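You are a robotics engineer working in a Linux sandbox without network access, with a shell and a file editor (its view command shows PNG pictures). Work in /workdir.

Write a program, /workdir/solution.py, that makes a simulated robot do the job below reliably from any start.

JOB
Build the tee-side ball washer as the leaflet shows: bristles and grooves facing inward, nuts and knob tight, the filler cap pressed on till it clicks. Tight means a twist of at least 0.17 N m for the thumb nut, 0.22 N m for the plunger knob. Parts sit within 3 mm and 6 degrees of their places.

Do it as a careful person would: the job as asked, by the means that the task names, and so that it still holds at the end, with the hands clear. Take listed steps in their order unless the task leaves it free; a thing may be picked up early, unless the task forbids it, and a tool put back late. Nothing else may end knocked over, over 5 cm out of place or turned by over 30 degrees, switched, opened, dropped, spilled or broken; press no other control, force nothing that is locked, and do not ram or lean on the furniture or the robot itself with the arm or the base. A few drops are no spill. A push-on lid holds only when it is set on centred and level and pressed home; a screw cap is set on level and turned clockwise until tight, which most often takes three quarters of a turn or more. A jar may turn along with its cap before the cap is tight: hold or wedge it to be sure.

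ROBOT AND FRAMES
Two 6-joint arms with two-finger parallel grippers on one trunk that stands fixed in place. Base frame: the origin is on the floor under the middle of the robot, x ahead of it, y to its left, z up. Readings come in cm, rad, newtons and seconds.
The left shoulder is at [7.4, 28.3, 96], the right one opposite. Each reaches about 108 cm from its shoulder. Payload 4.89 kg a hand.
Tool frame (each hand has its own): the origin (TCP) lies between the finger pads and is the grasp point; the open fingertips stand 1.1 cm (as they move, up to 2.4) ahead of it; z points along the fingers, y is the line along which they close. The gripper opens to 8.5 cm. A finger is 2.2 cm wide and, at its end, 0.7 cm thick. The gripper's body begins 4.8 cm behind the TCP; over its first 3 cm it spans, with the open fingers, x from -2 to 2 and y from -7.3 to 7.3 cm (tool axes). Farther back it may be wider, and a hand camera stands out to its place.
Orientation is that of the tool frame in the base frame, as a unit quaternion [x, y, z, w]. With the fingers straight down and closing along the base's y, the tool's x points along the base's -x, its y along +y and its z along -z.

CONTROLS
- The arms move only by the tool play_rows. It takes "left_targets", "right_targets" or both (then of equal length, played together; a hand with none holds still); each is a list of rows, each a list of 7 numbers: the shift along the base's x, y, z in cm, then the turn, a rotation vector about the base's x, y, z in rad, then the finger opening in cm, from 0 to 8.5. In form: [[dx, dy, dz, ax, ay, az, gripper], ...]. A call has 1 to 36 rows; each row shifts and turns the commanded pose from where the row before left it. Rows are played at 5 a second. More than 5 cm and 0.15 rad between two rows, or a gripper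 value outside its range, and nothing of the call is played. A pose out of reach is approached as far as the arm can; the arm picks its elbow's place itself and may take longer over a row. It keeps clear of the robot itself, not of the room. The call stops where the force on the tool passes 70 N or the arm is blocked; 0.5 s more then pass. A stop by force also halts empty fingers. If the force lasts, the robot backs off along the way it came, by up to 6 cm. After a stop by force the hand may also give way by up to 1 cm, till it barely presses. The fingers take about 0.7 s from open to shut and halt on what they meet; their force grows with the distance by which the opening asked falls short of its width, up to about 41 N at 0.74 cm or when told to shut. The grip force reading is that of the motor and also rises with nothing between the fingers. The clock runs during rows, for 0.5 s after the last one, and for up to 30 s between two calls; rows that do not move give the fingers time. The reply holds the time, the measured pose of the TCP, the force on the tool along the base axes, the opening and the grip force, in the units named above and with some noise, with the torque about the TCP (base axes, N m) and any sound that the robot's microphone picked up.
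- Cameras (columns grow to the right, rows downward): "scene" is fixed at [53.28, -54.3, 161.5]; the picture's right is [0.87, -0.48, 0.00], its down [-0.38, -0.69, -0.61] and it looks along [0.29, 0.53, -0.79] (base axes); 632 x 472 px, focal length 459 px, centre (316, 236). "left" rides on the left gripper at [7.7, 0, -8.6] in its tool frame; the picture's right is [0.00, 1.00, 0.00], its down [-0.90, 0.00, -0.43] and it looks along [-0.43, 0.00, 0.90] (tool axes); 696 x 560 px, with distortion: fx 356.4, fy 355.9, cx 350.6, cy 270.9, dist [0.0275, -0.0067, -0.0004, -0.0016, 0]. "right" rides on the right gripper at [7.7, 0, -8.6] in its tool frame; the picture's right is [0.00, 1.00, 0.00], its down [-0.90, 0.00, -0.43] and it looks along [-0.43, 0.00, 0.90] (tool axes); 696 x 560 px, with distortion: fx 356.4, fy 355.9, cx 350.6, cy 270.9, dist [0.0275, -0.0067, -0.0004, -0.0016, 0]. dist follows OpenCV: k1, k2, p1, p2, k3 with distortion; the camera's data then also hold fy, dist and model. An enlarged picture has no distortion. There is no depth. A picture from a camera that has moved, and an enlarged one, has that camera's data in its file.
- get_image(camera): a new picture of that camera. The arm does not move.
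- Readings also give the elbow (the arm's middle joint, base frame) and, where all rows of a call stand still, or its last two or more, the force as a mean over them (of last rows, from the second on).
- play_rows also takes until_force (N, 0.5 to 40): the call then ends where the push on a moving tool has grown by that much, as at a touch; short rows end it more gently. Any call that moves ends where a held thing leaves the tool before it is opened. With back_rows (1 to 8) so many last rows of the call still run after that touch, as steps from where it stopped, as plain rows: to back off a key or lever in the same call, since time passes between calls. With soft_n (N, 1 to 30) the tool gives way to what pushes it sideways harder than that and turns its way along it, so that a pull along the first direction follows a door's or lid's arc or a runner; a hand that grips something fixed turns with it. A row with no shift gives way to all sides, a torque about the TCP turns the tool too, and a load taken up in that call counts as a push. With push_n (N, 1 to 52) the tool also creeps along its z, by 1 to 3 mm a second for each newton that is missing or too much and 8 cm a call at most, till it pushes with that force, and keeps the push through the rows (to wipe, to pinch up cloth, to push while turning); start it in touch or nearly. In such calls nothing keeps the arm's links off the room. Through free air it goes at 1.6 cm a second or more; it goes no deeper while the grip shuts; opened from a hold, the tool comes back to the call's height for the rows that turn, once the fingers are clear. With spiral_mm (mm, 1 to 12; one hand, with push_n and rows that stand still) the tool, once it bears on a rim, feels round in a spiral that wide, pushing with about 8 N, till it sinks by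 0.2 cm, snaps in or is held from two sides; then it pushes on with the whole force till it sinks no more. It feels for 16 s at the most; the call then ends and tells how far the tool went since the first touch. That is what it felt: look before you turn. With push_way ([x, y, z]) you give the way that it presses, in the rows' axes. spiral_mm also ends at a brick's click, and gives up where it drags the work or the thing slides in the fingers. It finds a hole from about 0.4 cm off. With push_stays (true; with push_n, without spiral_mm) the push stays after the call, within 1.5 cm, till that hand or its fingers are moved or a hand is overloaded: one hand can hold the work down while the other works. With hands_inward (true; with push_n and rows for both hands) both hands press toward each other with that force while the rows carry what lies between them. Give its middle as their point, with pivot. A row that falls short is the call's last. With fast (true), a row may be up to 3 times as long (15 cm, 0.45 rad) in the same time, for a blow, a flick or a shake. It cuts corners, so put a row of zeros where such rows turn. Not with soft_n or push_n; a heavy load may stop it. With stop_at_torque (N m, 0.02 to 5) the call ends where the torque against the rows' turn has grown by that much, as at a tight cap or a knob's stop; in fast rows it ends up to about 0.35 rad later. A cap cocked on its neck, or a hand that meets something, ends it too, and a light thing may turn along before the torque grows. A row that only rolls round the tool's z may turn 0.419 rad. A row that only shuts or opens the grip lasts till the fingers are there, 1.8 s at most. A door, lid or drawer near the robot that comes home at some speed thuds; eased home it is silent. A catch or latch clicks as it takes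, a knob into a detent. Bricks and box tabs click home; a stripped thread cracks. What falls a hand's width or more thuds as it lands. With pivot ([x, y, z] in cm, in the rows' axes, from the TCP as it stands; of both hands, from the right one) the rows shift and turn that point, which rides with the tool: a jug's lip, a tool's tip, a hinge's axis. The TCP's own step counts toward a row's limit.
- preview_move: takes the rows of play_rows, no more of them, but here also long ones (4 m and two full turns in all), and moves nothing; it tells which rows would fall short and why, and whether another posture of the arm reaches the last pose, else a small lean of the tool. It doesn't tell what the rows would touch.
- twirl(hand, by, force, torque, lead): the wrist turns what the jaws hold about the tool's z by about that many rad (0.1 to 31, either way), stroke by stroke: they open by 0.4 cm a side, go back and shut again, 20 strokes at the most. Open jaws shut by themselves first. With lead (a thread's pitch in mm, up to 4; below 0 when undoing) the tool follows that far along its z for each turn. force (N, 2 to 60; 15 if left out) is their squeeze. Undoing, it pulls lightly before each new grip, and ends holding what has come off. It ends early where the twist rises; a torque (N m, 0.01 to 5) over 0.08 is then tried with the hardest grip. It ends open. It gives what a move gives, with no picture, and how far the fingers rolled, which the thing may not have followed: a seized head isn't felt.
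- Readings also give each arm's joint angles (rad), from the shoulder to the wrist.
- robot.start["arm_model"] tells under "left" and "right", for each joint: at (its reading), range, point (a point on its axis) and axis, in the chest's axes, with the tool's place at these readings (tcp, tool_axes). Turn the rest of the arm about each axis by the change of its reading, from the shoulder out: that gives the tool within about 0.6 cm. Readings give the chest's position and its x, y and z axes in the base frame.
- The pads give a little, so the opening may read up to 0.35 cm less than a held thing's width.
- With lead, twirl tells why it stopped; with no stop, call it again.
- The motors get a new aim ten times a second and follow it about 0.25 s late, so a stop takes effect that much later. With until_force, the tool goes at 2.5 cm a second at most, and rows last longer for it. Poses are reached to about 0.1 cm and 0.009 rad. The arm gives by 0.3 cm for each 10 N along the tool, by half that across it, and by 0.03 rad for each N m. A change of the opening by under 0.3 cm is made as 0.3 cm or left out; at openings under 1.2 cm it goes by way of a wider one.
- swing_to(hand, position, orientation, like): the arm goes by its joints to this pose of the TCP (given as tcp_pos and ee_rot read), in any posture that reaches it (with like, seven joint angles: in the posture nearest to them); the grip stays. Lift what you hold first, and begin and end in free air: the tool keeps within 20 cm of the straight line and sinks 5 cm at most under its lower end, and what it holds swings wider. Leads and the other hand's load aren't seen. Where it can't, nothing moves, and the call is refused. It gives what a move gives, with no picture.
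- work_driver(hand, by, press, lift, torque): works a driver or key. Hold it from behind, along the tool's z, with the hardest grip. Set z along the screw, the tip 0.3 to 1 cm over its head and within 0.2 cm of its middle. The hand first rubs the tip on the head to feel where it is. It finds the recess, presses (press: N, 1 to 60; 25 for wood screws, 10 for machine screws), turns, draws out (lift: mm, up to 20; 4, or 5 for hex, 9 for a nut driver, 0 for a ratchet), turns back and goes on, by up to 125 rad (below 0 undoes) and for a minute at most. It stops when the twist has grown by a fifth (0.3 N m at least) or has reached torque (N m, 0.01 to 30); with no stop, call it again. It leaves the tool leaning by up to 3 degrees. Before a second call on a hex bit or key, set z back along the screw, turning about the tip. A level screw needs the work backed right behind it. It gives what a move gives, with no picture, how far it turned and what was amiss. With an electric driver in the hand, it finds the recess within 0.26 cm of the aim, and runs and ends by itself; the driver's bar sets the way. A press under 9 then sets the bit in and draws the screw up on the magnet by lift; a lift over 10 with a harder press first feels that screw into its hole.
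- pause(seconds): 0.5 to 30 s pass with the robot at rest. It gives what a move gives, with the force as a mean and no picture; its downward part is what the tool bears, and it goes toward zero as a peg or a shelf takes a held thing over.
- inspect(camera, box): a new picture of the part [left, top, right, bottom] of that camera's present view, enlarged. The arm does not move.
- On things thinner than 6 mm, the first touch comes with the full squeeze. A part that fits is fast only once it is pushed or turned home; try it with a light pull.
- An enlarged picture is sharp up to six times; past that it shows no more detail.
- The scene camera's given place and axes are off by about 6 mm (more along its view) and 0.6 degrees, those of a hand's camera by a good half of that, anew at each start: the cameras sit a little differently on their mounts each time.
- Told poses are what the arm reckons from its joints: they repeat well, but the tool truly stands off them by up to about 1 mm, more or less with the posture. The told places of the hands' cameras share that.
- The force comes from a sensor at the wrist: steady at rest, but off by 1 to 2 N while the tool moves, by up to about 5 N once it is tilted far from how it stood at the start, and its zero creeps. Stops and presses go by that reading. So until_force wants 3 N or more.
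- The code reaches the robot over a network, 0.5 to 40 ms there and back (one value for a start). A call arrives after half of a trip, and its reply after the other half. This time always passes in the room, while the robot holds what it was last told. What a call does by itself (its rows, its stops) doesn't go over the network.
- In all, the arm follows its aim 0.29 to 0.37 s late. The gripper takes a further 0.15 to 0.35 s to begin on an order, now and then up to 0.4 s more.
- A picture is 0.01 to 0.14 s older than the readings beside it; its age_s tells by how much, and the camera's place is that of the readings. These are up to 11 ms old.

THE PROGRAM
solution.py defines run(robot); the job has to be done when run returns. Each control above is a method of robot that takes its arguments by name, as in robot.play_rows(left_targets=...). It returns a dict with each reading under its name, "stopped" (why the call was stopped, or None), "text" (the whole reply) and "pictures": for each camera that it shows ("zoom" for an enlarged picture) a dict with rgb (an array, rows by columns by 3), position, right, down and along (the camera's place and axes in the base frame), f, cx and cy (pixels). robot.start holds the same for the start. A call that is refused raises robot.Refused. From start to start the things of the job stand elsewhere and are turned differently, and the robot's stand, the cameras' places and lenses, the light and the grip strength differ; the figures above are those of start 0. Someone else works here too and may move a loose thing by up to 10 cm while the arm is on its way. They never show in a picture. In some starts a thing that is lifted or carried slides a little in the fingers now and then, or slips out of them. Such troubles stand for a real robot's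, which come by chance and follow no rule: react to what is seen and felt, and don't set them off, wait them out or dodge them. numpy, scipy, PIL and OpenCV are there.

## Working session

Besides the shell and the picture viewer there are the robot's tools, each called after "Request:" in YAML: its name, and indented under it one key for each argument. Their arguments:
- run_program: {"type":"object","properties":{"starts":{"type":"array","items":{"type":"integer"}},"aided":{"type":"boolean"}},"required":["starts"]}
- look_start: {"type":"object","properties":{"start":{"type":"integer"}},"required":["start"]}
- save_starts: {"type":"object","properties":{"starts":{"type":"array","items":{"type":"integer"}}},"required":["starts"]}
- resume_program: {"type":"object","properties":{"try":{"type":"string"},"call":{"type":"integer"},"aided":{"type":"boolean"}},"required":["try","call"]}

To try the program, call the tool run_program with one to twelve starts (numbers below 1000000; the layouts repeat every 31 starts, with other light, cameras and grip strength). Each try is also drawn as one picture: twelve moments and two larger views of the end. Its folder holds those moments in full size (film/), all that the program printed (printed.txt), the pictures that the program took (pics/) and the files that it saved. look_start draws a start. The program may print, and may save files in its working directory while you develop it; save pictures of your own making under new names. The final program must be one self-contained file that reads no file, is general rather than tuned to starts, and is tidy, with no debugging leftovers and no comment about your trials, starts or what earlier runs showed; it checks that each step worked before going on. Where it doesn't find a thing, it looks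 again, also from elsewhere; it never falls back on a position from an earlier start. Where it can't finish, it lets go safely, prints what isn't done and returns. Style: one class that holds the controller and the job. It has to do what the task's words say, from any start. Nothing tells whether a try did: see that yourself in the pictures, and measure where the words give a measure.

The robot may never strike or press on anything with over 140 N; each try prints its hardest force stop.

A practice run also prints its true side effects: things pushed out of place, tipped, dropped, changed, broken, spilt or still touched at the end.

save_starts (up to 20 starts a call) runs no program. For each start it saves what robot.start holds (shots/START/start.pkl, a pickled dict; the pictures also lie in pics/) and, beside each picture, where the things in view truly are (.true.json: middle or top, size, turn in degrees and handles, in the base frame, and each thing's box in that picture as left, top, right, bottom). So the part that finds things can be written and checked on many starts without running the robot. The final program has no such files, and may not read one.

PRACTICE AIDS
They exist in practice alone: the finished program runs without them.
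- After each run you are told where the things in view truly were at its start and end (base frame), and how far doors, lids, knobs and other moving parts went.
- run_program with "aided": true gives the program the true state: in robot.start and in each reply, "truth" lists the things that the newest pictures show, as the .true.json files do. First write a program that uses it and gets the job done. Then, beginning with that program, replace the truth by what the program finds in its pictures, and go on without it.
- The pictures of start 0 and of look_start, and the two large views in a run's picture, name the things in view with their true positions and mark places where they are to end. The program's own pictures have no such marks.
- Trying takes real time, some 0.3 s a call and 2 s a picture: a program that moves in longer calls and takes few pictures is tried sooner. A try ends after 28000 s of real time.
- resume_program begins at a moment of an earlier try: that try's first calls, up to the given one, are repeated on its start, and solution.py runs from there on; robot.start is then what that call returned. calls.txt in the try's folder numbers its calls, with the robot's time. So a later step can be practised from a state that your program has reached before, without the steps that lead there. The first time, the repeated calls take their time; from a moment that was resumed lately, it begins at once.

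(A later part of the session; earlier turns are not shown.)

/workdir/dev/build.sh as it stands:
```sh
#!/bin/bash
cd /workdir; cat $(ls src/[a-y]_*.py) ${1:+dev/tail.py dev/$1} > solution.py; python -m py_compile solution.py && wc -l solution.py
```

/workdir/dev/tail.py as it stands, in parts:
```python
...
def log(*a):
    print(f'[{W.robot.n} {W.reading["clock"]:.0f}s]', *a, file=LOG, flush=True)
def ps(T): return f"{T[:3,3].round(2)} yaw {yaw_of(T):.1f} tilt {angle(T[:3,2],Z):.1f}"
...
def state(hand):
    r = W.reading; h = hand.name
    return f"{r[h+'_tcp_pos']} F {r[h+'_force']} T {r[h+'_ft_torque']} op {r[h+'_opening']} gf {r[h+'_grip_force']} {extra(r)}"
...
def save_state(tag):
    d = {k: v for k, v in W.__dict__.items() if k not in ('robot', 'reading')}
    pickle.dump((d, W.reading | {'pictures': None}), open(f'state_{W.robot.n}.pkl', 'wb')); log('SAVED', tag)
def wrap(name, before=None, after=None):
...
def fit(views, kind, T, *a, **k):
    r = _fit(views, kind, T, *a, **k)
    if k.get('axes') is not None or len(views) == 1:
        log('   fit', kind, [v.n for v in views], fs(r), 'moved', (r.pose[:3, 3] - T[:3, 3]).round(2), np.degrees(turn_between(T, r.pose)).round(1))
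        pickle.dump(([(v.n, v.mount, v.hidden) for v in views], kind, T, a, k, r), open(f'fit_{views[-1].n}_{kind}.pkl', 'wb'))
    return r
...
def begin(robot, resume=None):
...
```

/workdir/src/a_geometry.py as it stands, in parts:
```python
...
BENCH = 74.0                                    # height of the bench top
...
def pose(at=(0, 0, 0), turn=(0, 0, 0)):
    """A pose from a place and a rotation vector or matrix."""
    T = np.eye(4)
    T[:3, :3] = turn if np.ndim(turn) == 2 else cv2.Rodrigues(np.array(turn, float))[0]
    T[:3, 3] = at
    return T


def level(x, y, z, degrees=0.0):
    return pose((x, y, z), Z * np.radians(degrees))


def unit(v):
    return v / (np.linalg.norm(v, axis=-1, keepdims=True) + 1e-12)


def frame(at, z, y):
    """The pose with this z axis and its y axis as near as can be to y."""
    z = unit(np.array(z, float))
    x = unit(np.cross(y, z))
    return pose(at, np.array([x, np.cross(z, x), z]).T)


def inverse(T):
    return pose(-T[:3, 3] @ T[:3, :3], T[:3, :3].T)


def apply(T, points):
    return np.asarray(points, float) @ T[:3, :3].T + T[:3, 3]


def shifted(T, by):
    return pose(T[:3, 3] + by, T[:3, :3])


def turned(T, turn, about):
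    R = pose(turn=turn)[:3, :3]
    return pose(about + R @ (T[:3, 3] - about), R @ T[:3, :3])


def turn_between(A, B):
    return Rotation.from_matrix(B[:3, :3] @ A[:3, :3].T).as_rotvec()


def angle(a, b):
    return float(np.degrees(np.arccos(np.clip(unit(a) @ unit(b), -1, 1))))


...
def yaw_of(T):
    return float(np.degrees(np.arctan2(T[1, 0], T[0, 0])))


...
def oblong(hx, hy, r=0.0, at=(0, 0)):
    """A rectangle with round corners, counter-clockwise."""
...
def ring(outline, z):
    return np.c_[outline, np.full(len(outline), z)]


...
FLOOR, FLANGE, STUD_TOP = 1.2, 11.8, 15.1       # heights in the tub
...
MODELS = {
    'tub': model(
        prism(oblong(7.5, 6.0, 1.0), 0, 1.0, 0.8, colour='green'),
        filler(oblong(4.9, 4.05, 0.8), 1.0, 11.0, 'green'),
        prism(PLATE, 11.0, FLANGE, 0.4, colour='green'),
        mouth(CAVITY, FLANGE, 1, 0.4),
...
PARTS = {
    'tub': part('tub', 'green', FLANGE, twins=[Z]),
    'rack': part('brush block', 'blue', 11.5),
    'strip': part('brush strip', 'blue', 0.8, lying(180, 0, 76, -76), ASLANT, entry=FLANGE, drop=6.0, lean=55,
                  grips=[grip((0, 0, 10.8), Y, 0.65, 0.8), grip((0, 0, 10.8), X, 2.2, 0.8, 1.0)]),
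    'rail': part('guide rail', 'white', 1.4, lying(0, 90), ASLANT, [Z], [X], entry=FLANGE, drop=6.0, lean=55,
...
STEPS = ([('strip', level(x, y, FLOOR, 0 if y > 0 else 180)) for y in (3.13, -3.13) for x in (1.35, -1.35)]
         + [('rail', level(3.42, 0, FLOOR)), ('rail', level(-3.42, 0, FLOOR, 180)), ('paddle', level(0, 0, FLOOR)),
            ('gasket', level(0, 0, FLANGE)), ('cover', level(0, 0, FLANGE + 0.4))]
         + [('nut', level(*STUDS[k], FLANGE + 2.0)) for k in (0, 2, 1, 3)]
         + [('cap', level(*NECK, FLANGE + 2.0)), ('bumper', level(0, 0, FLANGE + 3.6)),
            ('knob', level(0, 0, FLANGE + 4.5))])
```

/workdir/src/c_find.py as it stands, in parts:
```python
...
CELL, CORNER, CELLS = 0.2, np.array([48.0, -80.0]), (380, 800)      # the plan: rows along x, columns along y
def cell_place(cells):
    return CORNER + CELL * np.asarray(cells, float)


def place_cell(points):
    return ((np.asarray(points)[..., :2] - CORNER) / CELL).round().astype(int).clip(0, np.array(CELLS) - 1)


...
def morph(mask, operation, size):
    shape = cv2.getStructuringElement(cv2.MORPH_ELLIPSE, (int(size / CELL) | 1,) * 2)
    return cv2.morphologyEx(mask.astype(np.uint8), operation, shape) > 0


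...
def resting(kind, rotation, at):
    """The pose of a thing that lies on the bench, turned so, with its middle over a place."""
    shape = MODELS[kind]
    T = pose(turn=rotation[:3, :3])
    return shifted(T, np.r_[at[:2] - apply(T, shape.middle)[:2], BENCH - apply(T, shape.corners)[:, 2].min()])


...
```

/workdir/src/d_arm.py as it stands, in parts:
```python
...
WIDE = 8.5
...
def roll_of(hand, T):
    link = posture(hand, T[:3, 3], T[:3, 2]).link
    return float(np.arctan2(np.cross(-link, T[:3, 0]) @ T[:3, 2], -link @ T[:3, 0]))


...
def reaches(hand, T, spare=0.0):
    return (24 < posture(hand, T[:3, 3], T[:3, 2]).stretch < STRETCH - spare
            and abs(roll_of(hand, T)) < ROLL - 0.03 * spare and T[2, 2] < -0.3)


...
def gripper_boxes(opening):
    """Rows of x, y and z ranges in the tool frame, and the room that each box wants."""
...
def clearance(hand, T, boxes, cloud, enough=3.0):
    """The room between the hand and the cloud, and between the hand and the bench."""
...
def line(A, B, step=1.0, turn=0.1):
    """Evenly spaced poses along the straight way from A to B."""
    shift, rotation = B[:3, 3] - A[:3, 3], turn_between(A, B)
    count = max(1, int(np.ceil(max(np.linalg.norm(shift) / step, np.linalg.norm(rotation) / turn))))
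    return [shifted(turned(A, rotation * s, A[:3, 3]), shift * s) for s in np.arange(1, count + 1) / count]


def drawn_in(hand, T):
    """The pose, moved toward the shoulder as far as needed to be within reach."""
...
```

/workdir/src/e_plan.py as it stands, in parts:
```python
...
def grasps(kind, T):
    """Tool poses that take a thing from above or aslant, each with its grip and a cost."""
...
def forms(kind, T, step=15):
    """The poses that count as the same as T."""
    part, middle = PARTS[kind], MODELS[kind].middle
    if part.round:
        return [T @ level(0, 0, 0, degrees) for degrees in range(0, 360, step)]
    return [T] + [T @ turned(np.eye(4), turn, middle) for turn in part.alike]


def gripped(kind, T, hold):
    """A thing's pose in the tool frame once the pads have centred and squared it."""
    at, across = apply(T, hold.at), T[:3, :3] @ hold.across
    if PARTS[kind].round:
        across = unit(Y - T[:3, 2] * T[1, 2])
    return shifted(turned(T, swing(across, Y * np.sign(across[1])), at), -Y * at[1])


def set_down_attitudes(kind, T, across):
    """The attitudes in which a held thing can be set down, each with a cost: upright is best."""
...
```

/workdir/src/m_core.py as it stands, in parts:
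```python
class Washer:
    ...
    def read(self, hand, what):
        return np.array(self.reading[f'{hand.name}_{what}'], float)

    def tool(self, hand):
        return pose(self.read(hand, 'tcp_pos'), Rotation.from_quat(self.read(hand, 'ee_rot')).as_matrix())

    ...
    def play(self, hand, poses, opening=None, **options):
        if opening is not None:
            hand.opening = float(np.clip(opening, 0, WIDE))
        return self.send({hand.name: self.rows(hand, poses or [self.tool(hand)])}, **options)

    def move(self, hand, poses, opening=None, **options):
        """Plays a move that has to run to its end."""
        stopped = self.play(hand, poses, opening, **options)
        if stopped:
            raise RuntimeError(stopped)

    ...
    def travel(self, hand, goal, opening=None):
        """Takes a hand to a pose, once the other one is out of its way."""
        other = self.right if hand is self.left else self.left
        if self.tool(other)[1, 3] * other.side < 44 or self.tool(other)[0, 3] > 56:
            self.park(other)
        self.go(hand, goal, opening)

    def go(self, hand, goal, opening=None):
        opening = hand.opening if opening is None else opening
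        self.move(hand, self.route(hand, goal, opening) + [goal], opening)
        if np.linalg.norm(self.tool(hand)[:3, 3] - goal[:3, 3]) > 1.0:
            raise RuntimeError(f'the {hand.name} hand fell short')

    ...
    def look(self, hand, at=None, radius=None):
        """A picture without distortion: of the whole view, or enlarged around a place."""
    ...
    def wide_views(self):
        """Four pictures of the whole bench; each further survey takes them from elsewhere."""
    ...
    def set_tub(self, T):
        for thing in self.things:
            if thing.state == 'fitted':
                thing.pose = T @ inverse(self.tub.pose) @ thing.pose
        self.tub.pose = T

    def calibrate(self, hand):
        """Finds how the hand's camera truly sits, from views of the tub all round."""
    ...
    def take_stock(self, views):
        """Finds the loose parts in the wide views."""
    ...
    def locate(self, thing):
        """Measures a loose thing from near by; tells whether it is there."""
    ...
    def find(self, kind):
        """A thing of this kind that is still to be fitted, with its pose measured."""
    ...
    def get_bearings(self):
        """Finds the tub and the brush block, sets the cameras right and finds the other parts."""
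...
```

View /workdir/pics/m.png

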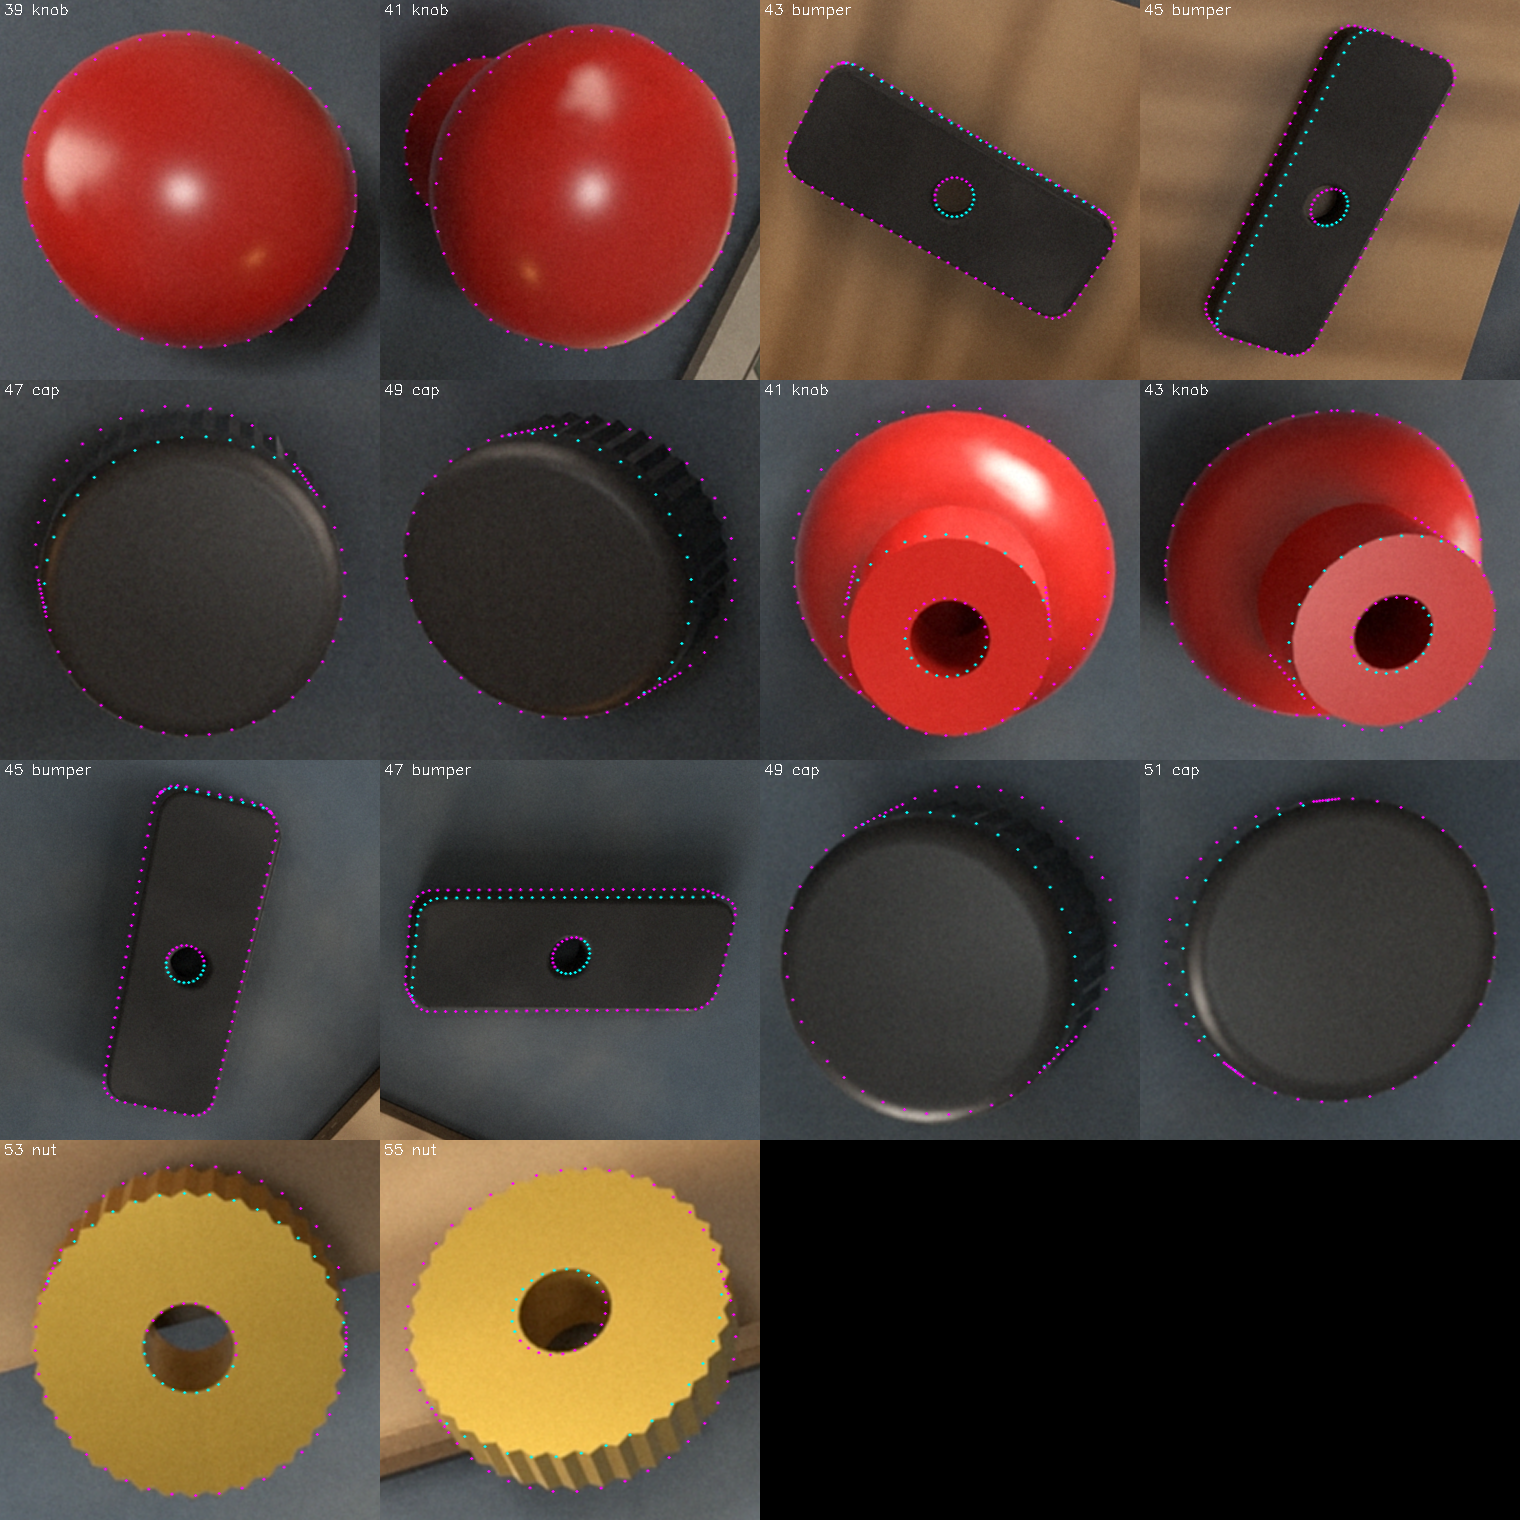

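```bash
cd /workdir; cat >> src/e_plan.py <<'E'


def jaw_room(hand, T, width, cloud, margins=(2.0, 1.2, 0.7)):
    """The best opening for fingers that stand around a thing, and what the lack of room costs; None if too tight."""
    best = None
    for margin in margins:
        opening = min(WIDE, width + margin)
        room, over_bench = clearance(hand, T, gripper_boxes(opening), cloud, 1.0)
        cost = 6 * max(0.0, 0.5 - room) + 0.4 * (margins[0] - margin)
        if room > 0.1 and over_bench > 0.04 and (best is None or cost < best.cost):
            best = Record(opening=opening, cost=cost)
        if room > 0.5:
            break
    return best


def picks(hands, thing, cloud, further_cost):
    """The best way to take a thing; further_cost tells what a grasp costs afterwards, or None if it won't do."""
    best, rise = None, 5.0 if thing.state == 'racked' else 2.5
    for grasp in sorted(grasps(thing.kind, thing.pose), key=lambda grasp: grasp.cost):
        if best and grasp.cost > best.cost - 0.3:
            break
        G = grasp.tool
        for hand in hands:
            if all(reaches(hand, T, 0.4) for T in (G, shifted(G, Z * rise), shifted(G, -5 * G[:3, 2]))):
                in_hand = gripped(thing.kind, inverse(G) @ thing.pose, grasp.hold)
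                jaws = jaw_room(hand, G, grasp.hold.width, cloud)
                further = jaws and further_cost(hand, in_hand, grasp)
                if further:
                    cost = grasp.cost + jaws.cost + further.cost + 0.15 * abs(roll_of(hand, G))
                    if best is None or cost < best.cost:
                        best = Record(hand=hand, tool=G, hold=grasp.hold, opening=jaws.opening, rise=rise, cost=cost,
                                      then=further)
    return best


def placing(hand, kind, in_hand, hold, seat, cloud):
    """The best way to put a held part on its seat: the part's pose, and the height at which to let go."""
    part, best = PARTS[kind], None
    above = BENCH + part.entry - seat[2, 3] + 2.5
    for form in forms(kind, seat):
        P = form @ inverse(in_hand)
        lean = angle(P[:3, 2], -Z)
        cost = lean / 12 + 0.3 * abs(roll_of(hand, P))
        if lean > part.lean + 4 or (best and cost > best.cost) or not reaches(hand, shifted(P, Z * above), 0.2):
            continue
        for height in np.arange(0, part.drop + 0.01, 0.25):
            jaws = jaw_room(hand, shifted(P, Z * height), hold.width, cloud, (0.7,))
            if jaws and (best is None or cost + jaws.cost + height < best.cost):
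                best = Record(seat=form, height=height, cost=cost + jaws.cost + height)
            if jaws and jaws.cost == 0:
                break
    return best


def parking(hand, kind, in_hand, hold, T, spots, cloud):
    """The best way to set a held thing, now at T, down on one of the spots."""
    best = None
    for attitude, attitude_cost in set_down_attitudes(kind, T, (T @ inverse(in_hand))[:3, 1]):
        if (attitude @ inverse(in_hand))[2, 2] > -0.35:
            continue
        for spot, spot_cost in spots:
            if best and attitude_cost + spot_cost > best.cost - 0.3:
                break
            for degrees in range(0, 360, 30):
                rest = resting(kind, level(0, 0, 0, degrees) @ attitude, spot)
                P = rest @ inverse(in_hand)
                lift = max(0.0, 0.08 - clearance(hand, P, gripper_boxes(hold.width), cloud[:0])[1])
                cost = attitude_cost + spot_cost + 0.2 * abs(roll_of(hand, P)) + 4 * lift
                P = shifted(P, Z * lift)
                if lift < 1.0 and (best is None or cost < best.cost) and reaches(hand, shifted(P, Z * 5), 1.0):
                    jaws = jaw_room(hand, P, hold.width, cloud, (1.2,))
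                    if jaws and jaws.cost < 0.5:
                        best = Record(rest=rest, lift=lift, cost=cost)
    return best


def footprint(T, to, margin):
    """The part of the bench that the tub sweeps when it is drawn to a place, with a margin at that end."""
    start, end = (apply(T, ring(oblong(7.5 + m, 6.0 + m, 1.0 + m), 0))[:, :2] for m in (0.6, margin))
    way = to - T[:2, 3]
    cells = place_cell(np.r_[start + unit(way) * 1.2, end + way])[:, ::-1]
    return cv2.fillConvexPoly(np.zeros(CELLS, np.uint8), cv2.convexHull(cells.astype(np.int32)), 1) > 0
E
cat > src/n_job.py <<'E'

    # ------------------------------------------------------------ taking and setting down

    def grip_holds(self, hand):
        return -0.6 < self.read(hand, 'opening') - hand.held.hold.width < 0.3

    def take(self, thing, pick):
        """Looks once more from just above a thing, grips it and lifts it."""
        hand, shape, name = pick.hand, MODELS[thing.kind], PARTS[thing.kind].name
        top = apply(thing.pose, shape.corners)[:, 2].max()
        back = np.clip(top - pick.tool[2, 3] + 3.5, 3.5, 6.0)
        self.travel(hand, shifted(pick.tool, -back * pick.tool[:3, 2]), pick.opening)
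        view = self.look(hand, apply(thing.pose, shape.middle), shape.radius + 1.0)
        seen = fit([view], thing.kind, thing.pose, (0.15, 0.15, 0.02, 0.015, 0.015, 0.04), FINE, self.others(thing))
        if seen.found < 0.55:
            raise RuntimeError(f'the {name} is not where it was')
        goal, thing.pose = seen.pose @ inverse(thing.pose) @ pick.tool, seen.pose
        near = shifted(goal, -1.0 * goal[:3, 2])
        self.move(hand, line(self.tool(hand), near, 0.5) + line(near, goal, 0.35) + [goal], until_force=7)
        self.aim(hand, goal)
        self.move(hand, [], 0)
        thing.in_hand = gripped(thing.kind, inverse(self.tool(hand)) @ thing.pose, pick.hold)
        thing.hold, thing.state, hand.held = pick.hold, 'held', thing
        if not self.grip_holds(hand):
            raise RuntimeError(f'the fingers have no good hold of the {name}')
        self.move(hand, line(self.tool(hand), shifted(self.tool(hand), Z * pick.rise), 1.0))

    def aim(self, hand, goal, point=(0, 0, 0), within=0.055):
        """Brings a point of the tool frame to its place as closely as the arm can."""
        for _ in range(3):
            T = self.tool(hand)
            off = apply(goal, point) - apply(T, point)
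            if np.linalg.norm(turn_between(T, goal)) > 0.012:
                self.move(hand, line(T, goal) + [goal])
            elif abs(off).max() > within:
                self.move(hand, [shifted(T, off)] * 2)
            else:
                break

    def measure_load(self, hand):
        """Finds how the held thing sits between the pads."""
        thing, T = hand.held, self.tool(hand)
        shape, start = MODELS[thing.kind], T @ thing.in_hand
        view = self.look(hand, apply(start, shape.middle), shape.radius + 0.8)
        pivot = apply(start, thing.hold.at)

        def attempt(guess, spread, reaches):
            return fit([view], thing.kind, guess, spread, reaches, self.others(), T[:3, :3], pivot)

        best = attempt(start, (0.1, 0.05, 0.05, 0.012, 0.03, 0.015), FINE)
        if best.found < 0.75:
            for along, ahead, tip in [(x, z, t) for x in (0, -0.6, 0.6) for z in (0, 0.6) for t in (0, -0.15, 0.15)]:
                guess = shifted(turned(start, T[:3, 1] * tip, pivot), T[:3, :3] @ (along, 0, ahead))
                other = attempt(guess, (0.4, 0.05, 0.4, 0.02, 0.15, 0.02), (0.6, 0.4) + FINE)
                best = other if other.found > best.found + 0.08 else best
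        if best.found < 0.45 or not self.grip_holds(hand):
            raise RuntimeError(f'the {PARTS[thing.kind].name} does not sit well in the hand')
        thing.in_hand = inverse(T) @ best.pose

    def let_go(self, hand, state, margin, back=3.0):
        """Opens the fingers a little and draws them off the thing."""
        thing, T = hand.held, self.tool(hand)
        thing.pose, thing.state, hand.held = T @ thing.in_hand, state, None
        self.play(hand, [], thing.hold.width + margin)
        self.move(hand, line(self.tool(hand), shifted(self.tool(hand), -back * T[:3, 2]), 1.0))

    def free_spots(self, thing, keep_free=None):
        """Clear places on the bench within easy reach, each with a cost, the best first."""
        radius, taken = np.hypot(*np.sort(MODELS[thing.kind].half)[1:]), np.zeros(CELLS, bool)
        taken[tuple(place_cell(self.cloud([thing])).T)] = True
        if keep_free is not None:
            taken |= keep_free
        room, inside = (CELL * cv2.distanceTransform(mask.astype(np.uint8), cv2.DIST_L2, 5)
                        for mask in (~taken, self.bench.top))
        cells = np.argwhere((room > radius + 1.2) & (inside > radius + 3))
        cells = cells[(cells % 8 == 0).all(1)]
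        places, where = cell_place(cells), tuple(cells.T)
        cost = 0.5 * (radius + 7 - room[where]).clip(0) + 0.3 * (radius + 8 - inside[where]).clip(0)
        cost += 0.4 * (radius + 18 - np.linalg.norm(places - self.tub.pose[:2, 3], axis=1)).clip(0)
        cost += 0.03 * np.linalg.norm(places - thing.pose[:2, 3], axis=1)
        workers = [hand for hand in self.hands if self.works_at(hand, self.tub.pose[:2, 3])] or self.hands
        cost += np.min([np.linalg.norm(places - hand.base[:2], axis=1) - 85 for hand in workers], 0).clip(0)
        spots = []
        for k in np.argsort(cost):
            if len(spots) < 40 and all(np.linalg.norm(places[k] - place) > 4 for place, _ in spots):
                spots.append((places[k], cost[k]))
        return spots

    def set_down(self, hand, keep_free=None):
        """Sets the held thing down on a clear place, upright if the grip allows it."""
        thing = hand.held
        thing.pose = self.tool(hand) @ thing.in_hand
        way = parking(hand, thing.kind, thing.in_hand, thing.hold, thing.pose, self.free_spots(thing, keep_free),
                      self.cloud())
        if way is None:
            raise RuntimeError(f'there is no place to set the {PARTS[thing.kind].name} down')
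        goal = shifted(way.rest, Z * way.lift) @ inverse(thing.in_hand)
        self.travel(hand, shifted(goal, Z * 2.0))
        near = shifted(goal, Z * 0.6)
        self.play(hand, line(self.tool(hand), near, 0.5) + line(near, goal, 0.1), until_force=3)
        self.let_go(hand, 'loose', 1.2, 4.0)
        thing.pose = way.rest

    def bring_near(self, thing, keep_free=None):
        """Moves a thing to where it is easier to take, and turns it nearer to upright."""
        spots, cloud, rest = self.free_spots(thing, keep_free), self.cloud(), self.cloud([thing])
        pick = picks(self.hands, thing, cloud, lambda hand, in_hand, grasp:
                     parking(hand, thing.kind, in_hand, grasp.hold, thing.pose, spots, rest))
        if pick is None:
            raise RuntimeError(f'neither hand can take the {PARTS[thing.kind].name}')
        self.take(thing, pick)
        self.measure_load(pick.hand)
        self.set_down(pick.hand, keep_free)

    # ------------------------------------------------------------ the tub

    def works_at(self, hand, place):
        return np.linalg.norm(place - hand.base[:2]) < 81

    def best_stand(self):
        """The best place for the tub within the arms' reach, and the loose things in its way."""
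        here, best = self.tub.pose[:2, 3], None
        loose = [thing for thing in self.things if thing.state == 'loose']
        fixed = tuple(place_cell(self.cloud([self.tub, *loose])).T)
        cells = [tuple(place_cell(apply(thing.pose, MODELS[thing.kind].cloud)).T) for thing in loose]
        top = morph(self.bench.top, cv2.MORPH_ERODE, 3.0)
        for place in [here, *(np.array((x, y)) for x in np.arange(66, 88, 1.5) for y in np.arange(-12, 28, 1.5))]:
            far = [max(0.0, np.linalg.norm(place - hand.base[:2]) - 80) for hand in self.hands]
            cost = 3 * far[0] + min(1.5 * far[1], 7.0)
            if place is not here:
                cost += 2.5 + 0.08 * np.linalg.norm(place - here)
            if (far[0] > 1 and place is not here) or (best and cost > best.cost):
                continue
            in_way = []
            if place is not here:
                swept = footprint(self.tub.pose, place, 1.5)
                if swept[fixed].any() or (swept & ~top).any():
                    continue
                swept = footprint(self.tub.pose, place, 3.5)
                in_way = [thing for thing, where in zip(loose, cells) if swept[where].any()]
                cost += 1.5 * len(in_way) + swept[fixed].any()
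            if best is None or cost < best.cost:
                best = Record(place=place, in_way=in_way, cost=cost)
        return best

    def draw_tub(self, place):
        """Pinches a wall of the tub and slides it over the bench."""
        hand, T, way = self.left, self.tub.pose, np.r_[place - self.tub.pose[:2, 3], 0]
        cloud, options = self.cloud([self.tub]), []
        for side in (1, -1):
            for lean in (0, -10, 10, -20, 20, -28, 28):
                for facing in (1, -1):
                    z = pose(turn=Y * np.radians(lean))[:3, :3] @ -Z
                    G = T @ frame(np.array([0, side * 3.93, FLANGE - 0.8]) - 0.3 * z, z, facing * Y)
                    poses = [G, shifted(G, way), shifted(G, -5 * G[:3, 2])]
                    if all(reaches(hand, P, 0.3) and clearance(hand, P, gripper_boxes(4.6), cloud)[0] > 1 for P in poses):
                        options.append((abs(lean) / 5 - side * T[:3, 1] @ unit(way) + abs(roll_of(hand, G)) / 4, G))
        if not options:
            raise RuntimeError('the tub is out of reach')
        G = min(options, key=lambda option: option[0])[1]
        self.travel(hand, shifted(G, -7 * G[:3, 2]), 4.6)
        G = self.measure(hand, self.tub) @ inverse(T) @ G
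        self.move(hand, line(self.tool(hand), G, 0.5), until_force=8)
        self.move(hand, [], 0)
        stopped = self.play(hand, line(self.tool(hand), shifted(self.tool(hand), way), 0.5), until_force=25)
        self.set_tub(shifted(self.tub.pose, (self.tool(hand)[:3, 3] - G[:3, 3]) * (1, 1, 0)))
        self.play(hand, [], 4.6)
        self.move(hand, line(self.tool(hand), shifted(self.tool(hand), -6 * G[:3, 2]), 1.0))
        self.calibrate(hand)
        if stopped:
            raise RuntimeError('the tub did not slide freely')

    def measure(self, hand, thing):
        """The present pose of the tub or of a fitted part, as this hand's camera sees it."""
        shape, others = MODELS[thing.kind], self.others(thing)
        if hand.held:
            others.append(Record(kind=hand.held.kind, pose=self.tool(hand) @ hand.held.in_hand))
        view = self.look(hand, apply(thing.pose, shape.middle + Z * 0.6 * shape.half), shape.half[0] + 2.5)
        seen = fit([view], thing.kind, thing.pose, (0.3, 0.3, 0.04, 0.002, 0.002, 0.03), (0.4,) + FINE, others)
        if seen.found < 0.55:
            raise RuntimeError(f'the {PARTS[thing.kind].name} is not where it was')
        if thing is self.tub:
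            top = apply(seen.pose, Z * FLANGE)
            self.set_tub(level(top[0], top[1], BENCH, yaw_of(seen.pose)))
        return seen.pose

    def bring_tub_near(self):
        for _ in range(8):
            stand = self.best_stand()
            if np.linalg.norm(stand.place - self.tub.pose[:2, 3]) < 1.0:
                return
            if stand.in_way:
                thing = stand.in_way[0]
                if self.locate(thing):
                    self.bring_near(thing, footprint(self.tub.pose, stand.place, 6.0))
                else:
                    self.take_stock(self.wide_views())
            else:
                self.draw_tub(stand.place)

    # ------------------------------------------------------------ fitting

    def fetch(self, kind, seat):
        """Takes a part in a grip with which it can be put on its seat; tells with which hand."""
        for _ in range(6):
            thing = self.find(kind)
            cloud, rest = self.cloud(), self.cloud([thing])
            pick = picks(self.hands, thing, cloud, lambda hand, in_hand, grasp:
                         None if PARTS[kind].round and grasp.aside else
                         placing(hand, kind, in_hand, grasp.hold, self.tub.pose @ seat, rest))
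            if pick:
                self.take(thing, pick)
                return pick.hand
            self.bring_near(thing)
        raise RuntimeError(f'no grip is found for the {PARTS[kind].name}')

    def line_up(self, hand, seat):
        """Brings the held part over its seat; tells its pose when seated and the height at which to let go."""
        thing, part = hand.held, PARTS[hand.held.kind]
        rise = part.entry - seat[2, 3]

        def plan(tub):
            way = placing(hand, thing.kind, thing.in_hand, thing.hold, tub @ seat, self.cloud())
            if way is None:
                raise RuntimeError(f'the {part.name} cannot be put in as it is held')
            return way

        self.measure_load(hand)
        hover = shifted(plan(self.tub.pose).seat, Z * (rise + 2.5)) @ inverse(thing.in_hand)
        aside = apply(thing.in_hand, MODELS[thing.kind].corners)[:, 0].max() * (part.lean < 50)
        top = max(0.0, apply(self.tub.pose, (0, 0, 0))[2] + self.height() + 1.5 - BENCH - part.entry - 2.5)
        self.travel(hand, drawn_in(hand, shifted(hover, Z * top - aside * unit(hover[:3, 0] * (1, 1, 0)))))
        self.measure_load(hand)
        way = plan(self.measure(hand, self.tub))
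        self.go(hand, shifted(way.seat, Z * (rise + 0.5)) @ inverse(thing.in_hand))
        return way

    def height(self):
        """The height of the washer as it stands."""
        return max(apply(thing.pose, MODELS[thing.kind].corners)[:, 2].max() for thing in self.things
                   if thing.state == 'fitted' or thing is self.tub) - BENCH

    def slip_on(self, hand, way, depth):
        """Lowers the held part into its slot or on to its stud, trying around the aim if it bears on the rim."""
        thing, part = hand.held, PARTS[hand.held.kind]
        rise = BENCH + part.entry - way.seat[2, 3]
        foot = thing.in_hand[:3, 3]
        if way.seat[2, 2] < 0:
            foot = apply(thing.in_hand, 2 * MODELS[thing.kind].middle)
        offsets = sorted(((x, y) for x in range(-3, 4) for y in range(-3, 4)), key=lambda p: np.hypot(*p))[:25]
        for offset in offsets:
            home = shifted(way.seat, way.seat[:3, :2] @ offset * 0.085) @ inverse(thing.in_hand)
            self.aim(hand, shifted(home, Z * (rise + 0.4)), foot)
            start = self.tool(hand)
            if not self.play(hand, line(start, shifted(start, -Z * (0.4 + depth)), 0.1), until_force=5):
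                return
            self.move(hand, [start])
        raise RuntimeError(f'the {part.name} does not go on')
E
cat >> dev/tail.py <<'E'
def _pick(r):
    return 'None' if r is None else f"{r.hand.name} tool {ps(r.tool)} w {r.hold.width} op {r.opening} cost {r.cost:.1f} then {({k:(ps(v) if np.ndim(v)==2 else round(float(v),2)) for k,v in vars(r.then).items()})}"
_picks = picks
def picks(hands, thing, *a):
    t = time.process_time(); r = _picks(hands, thing, *a); log('  picks', thing.kind, _pick(r), f'{time.process_time()-t:.1f}s'); return r
wrap('take', after=lambda s, r, t, thing, pick: log('  took', thing.kind, state(pick.hand)))
wrap('measure_load', after=lambda s, r, t, hand: log('  in_hand', hand.held.in_hand[:3, 3], np.degrees(hand.held.in_hand[:3, 2]).round(1), 'op', s.read(hand, 'opening')))
wrap('best_stand', after=lambda s, r, t: log('stand', s.tub.pose[:2, 3], '->', r.place, [x.kind for x in r.in_way], f'cost {r.cost:.1f} {t:.1f}s'))
E
cat > dev/x2.py <<'E'
def run(robot):
    w=begin(robot)
    try:
        w.get_bearings(); save_state('bearings')
        w.bring_tub_near(); save_state('near')
        for kind,seat in STEPS[:9]:
            log('STEP',kind)
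            hand=w.fetch(kind,seat); save_state('fetched')
            way=w.line_up(hand,seat)
            w.slip_on(hand,way,0.7)
            thing=hand.held
            T=w.tool(hand); z=(shifted(way.seat,Z*way.height)@inverse(thing.in_hand))[2,3]
            w.play(hand,line(T,shifted(T,Z*(z-T[2,3])),0.5),until_force=10)
            log('height',w.tool(hand)[2,3]-z)
            w.let_go(hand,'fitted',0.7,5.0)
            thing.pose=w.tub.pose@seat
            view=w.look(hand,apply(w.tub.pose,Z*12),9)
            fit([view],kind,thing.pose,(.05,.05,.5,.01,.01,.02),(0.4,)+FINE,w.others(thing))
            save_state('done '+kind)
    except Exception: log(traceback.format_exc())
E
dev/build.sh x2.py
```

```text
1652 solution.py
```

Request:
run_program:
  starts: [12,17,0]

```text
start 12: the program ran to its end; ended at 226 s after 147 calls; force stops 0; side effects: tw brush3 is still touched; picture: runs/012_start12/film.png
truly, at the start (base frame, cm): washer tub middle [74.4, 4.7, 81.5], turned -71.0 degrees; brush strip middle [78.1, 41.7, 80.4], turned -91.0 degrees; brush strip middle [78.0, 36.7, 80.4], turned -91.0 degrees; brush strip middle [77.9, 31.7, 80.4], turned -91.0 degrees; brush strip middle [77.8, 26.7, 80.4], turned -91.0 degrees; guide rail middle [70.5, 42.8, 80.4], turned -91.0 degrees; guide rail middle [70.4, 38.3, 80.4], turned -91.0 degrees; ball paddle middle [70.2, 29.3, 82.8], turned -91.0 degrees; lid gasket middle [93.7, -12.8, 75.2], turned -124.0 degrees; washer cover middle [66.6, -13.7, 75.6], turned -86.0 degrees; splash bumper middle [82.4, -44.4, 74.4], turned 14.0 degrees; thumb nut middle [89.3, -29.8, 75.5], turned -123.0 degrees; thumb nut middle [92.7, -24.7, 74.8], turned 129.0 degrees; thumb nut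 middle [72.4, -37.2, 75.5], turned 175.0 degrees; thumb nut middle [62.4, -30.8, 74.5], turned 110.0 degrees; plunger knob middle [94.2, -42.5, 76.0], turned -31.0 degrees
truly, at the end (base frame, cm): washer tub middle [69.5, 5.4, 81.5], turned -75.0 degrees; brush strip middle [78.1, 41.7, 80.4], turned -91.0 degrees; brush strip middle [78.0, 36.7, 80.4], turned -91.0 degrees; brush strip middle [77.9, 31.7, 80.4], turned -91.0 degrees; brush strip middle [72.5, 4.3, 92.0], turned -75.0 degrees; guide rail middle [70.5, 42.8, 80.4], turned -91.0 degrees; guide rail middle [70.4, 38.3, 80.4], turned -91.0 degrees; ball paddle middle [70.2, 29.3, 82.8], turned -91.0 degrees; lid gasket middle [93.7, -12.8, 75.2], turned -124.0 degrees; washer cover middle [66.6, -13.7, 75.6], turned -86.0 degrees; splash bumper middle [82.4, -44.4, 74.4], turned 14.0 degrees; thumb nut middle [89.3, -29.8, 75.5], turned -123.0 degrees; thumb nut middle [92.7, -24.7, 74.8], turned 129.0 degrees; thumb nut middle [72.4, -37.2, 75.5], turned 175.0 degrees; thumb nut middle [62.4, -30.8, 74.5], turned 110.0 degrees; plunger knob middle [94.2, -42.5, 76.0], turned -31.0 degrees

start 17: the program ran to its end; ended at 295 s after 168 calls; force stops 0; side effects: tw brush3 is still touched; picture: runs/012_start17/film.png
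truly, at the start (base frame, cm): washer tub middle [72.3, 9.7, 81.5], turned -9.0 degrees; brush strip middle [82.2, 40.8, 80.4], turned -129.0 degrees; brush strip middle [79.1, 36.9, 80.4], turned -129.0 degrees; brush strip middle [76.0, 33.0, 80.4], turned -129.0 degrees; brush strip middle [72.9, 29.1, 80.4], turned -129.0 degrees; guide rail middle [76.9, 46.3, 80.4], turned -129.0 degrees; guide rail middle [74.1, 42.8, 80.4], turned -129.0 degrees; ball paddle middle [68.4, 35.8, 82.8], turned -129.0 degrees; lid gasket middle [85.2, -14.9, 75.2], turned 71.0 degrees; washer cover middle [68.5, -6.6, 75.6], turned -14.0 degrees; splash bumper middle [76.2, -44.0, 74.4], turned -39.0 degrees; thumb nut middle [72.1, -17.6, 74.5], turned -146.0 degrees; thumb nut middle [70.9, -25.6, 75.5], turned 20.0 degrees; thumb nut middle [62.3, -19.7, 74.5], turned -9.0 degrees; thumb nut middle [87.2, -41.0, 74.5], turned 18.0 degrees; plunger knob middle [87.1, -29.3, 77.0], turned 1.0 degrees
truly, at the end (base frame, cm): washer tub middle [70.6, 4.7, 81.5], turned -8.0 degrees; brush strip middle [82.2, 40.8, 80.4], turned -129.0 degrees; brush strip middle [79.1, 36.9, 80.4], turned -129.0 degrees; brush strip middle [76.0, 33.0, 80.4], turned -129.0 degrees; brush strip middle [72.8, 7.0, 92.0], turned -7.0 degrees; guide rail middle [76.9, 46.3, 80.4], turned -129.0 degrees; guide rail middle [74.1, 42.8, 80.4], turned -129.0 degrees; ball paddle middle [68.4, 35.8, 82.8], turned -129.0 degrees; lid gasket middle [85.2, -14.9, 75.2], turned 71.0 degrees; washer cover middle [87.9, 60.8, 75.6], turned 16.0 degrees; splash bumper middle [76.2, -44.0, 74.4], turned -39.0 degrees; thumb nut middle [72.1, -17.6, 74.5], turned -146.0 degrees; thumb nut middle [70.9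, -25.6, 75.5], turned 20.0 degrees; thumb nut middle [62.3, -19.7, 74.5], turned -9.0 degrees; thumb nut middle [87.2, -41.0, 74.5], turned 18.0 degrees; plunger knob middle [87.1, -29.3, 77.0], turned 1.0 degrees

start 0: the program ran to its end; ended at 196 s after 82 calls; force stops 0; side effects: none; picture: runs/012_start0/film.png
truly, at the start (base frame, cm): washer tub middle [86.9, 20.0, 81.5], turned 177.0 degrees; brush strip middle [73.8, 47.2, 80.4], turned -91.0 degrees; brush strip middle [73.7, 42.2, 80.4], turned -91.0 degrees; brush strip middle [73.6, 37.2, 80.4], turned -91.0 degrees; brush strip middle [73.6, 32.2, 80.4], turned -91.0 degrees; guide rail middle [66.1, 48.3, 80.4], turned -91.0 degrees; guide rail middle [66.1, 43.8, 80.4], turned -91.0 degrees; ball paddle middle [65.9, 34.8, 82.8], turned -91.0 degrees; lid gasket middle [91.7, -8.9, 74.9], turned 9.0 degrees; washer cover middle [66.5, -2.6, 75.6], turned -31.0 degrees; splash bumper middle [87.6, -28.9, 75.4], turned -62.0 degrees; thumb nut middle [82.0, 4.8, 74.5], turned -100.0 degrees; thumb nut middle [96.2, -26.6, 74.5], turned -97.0 degrees; thumb nut middle [62.9, 17.8, 74.5], turned -54.0 degrees; thumb nut middle [71.1, -26.5, 75.5], turned -78.0 degrees; plunger knob middle [76.1, -37.0, 76.0], turned -62.0 degrees
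truly, at the end (base frame, cm): washer tub middle [71.8, 4.3, 81.5], turned 166.0 degrees; brush strip middle [73.8, 47.2, 80.4], turned -91.0 degrees; brush strip middle [73.7, 42.2, 80.4], turned -91.0 degrees; brush strip middle [73.6, 37.2, 80.4], turned -91.0 degrees; brush strip middle [73.6, 32.2, 80.4], turned -91.0 degrees; guide rail middle [66.1, 48.3, 80.4], turned -91.0 degrees; guide rail middle [66.1, 43.8, 80.4], turned -91.0 degrees; ball paddle middle [65.9, 34.8, 82.8], turned -91.0 degrees; lid gasket middle [91.7, -8.9, 74.9], turned 9.0 degrees; washer cover middle [88.0, 62.5, 75.6], turned 29.0 degrees; splash bumper middle [87.6, -28.9, 75.4], turned -62.0 degrees; thumb nut middle [86.3, 40.0, 74.5], turned -69.0 degrees; thumb nut middle [96.2, -26.6, 74.5], turned -97.0 degrees; thumb nut middle [62.9, 17.8, 74.5], turned -54.0 degrees; thumb nut middle [71.1, -26.5, 75.5], turned -78.0 degrees; plunger knob middle [76.1, -37.0, 76.0], turned -62.0 degrees
```

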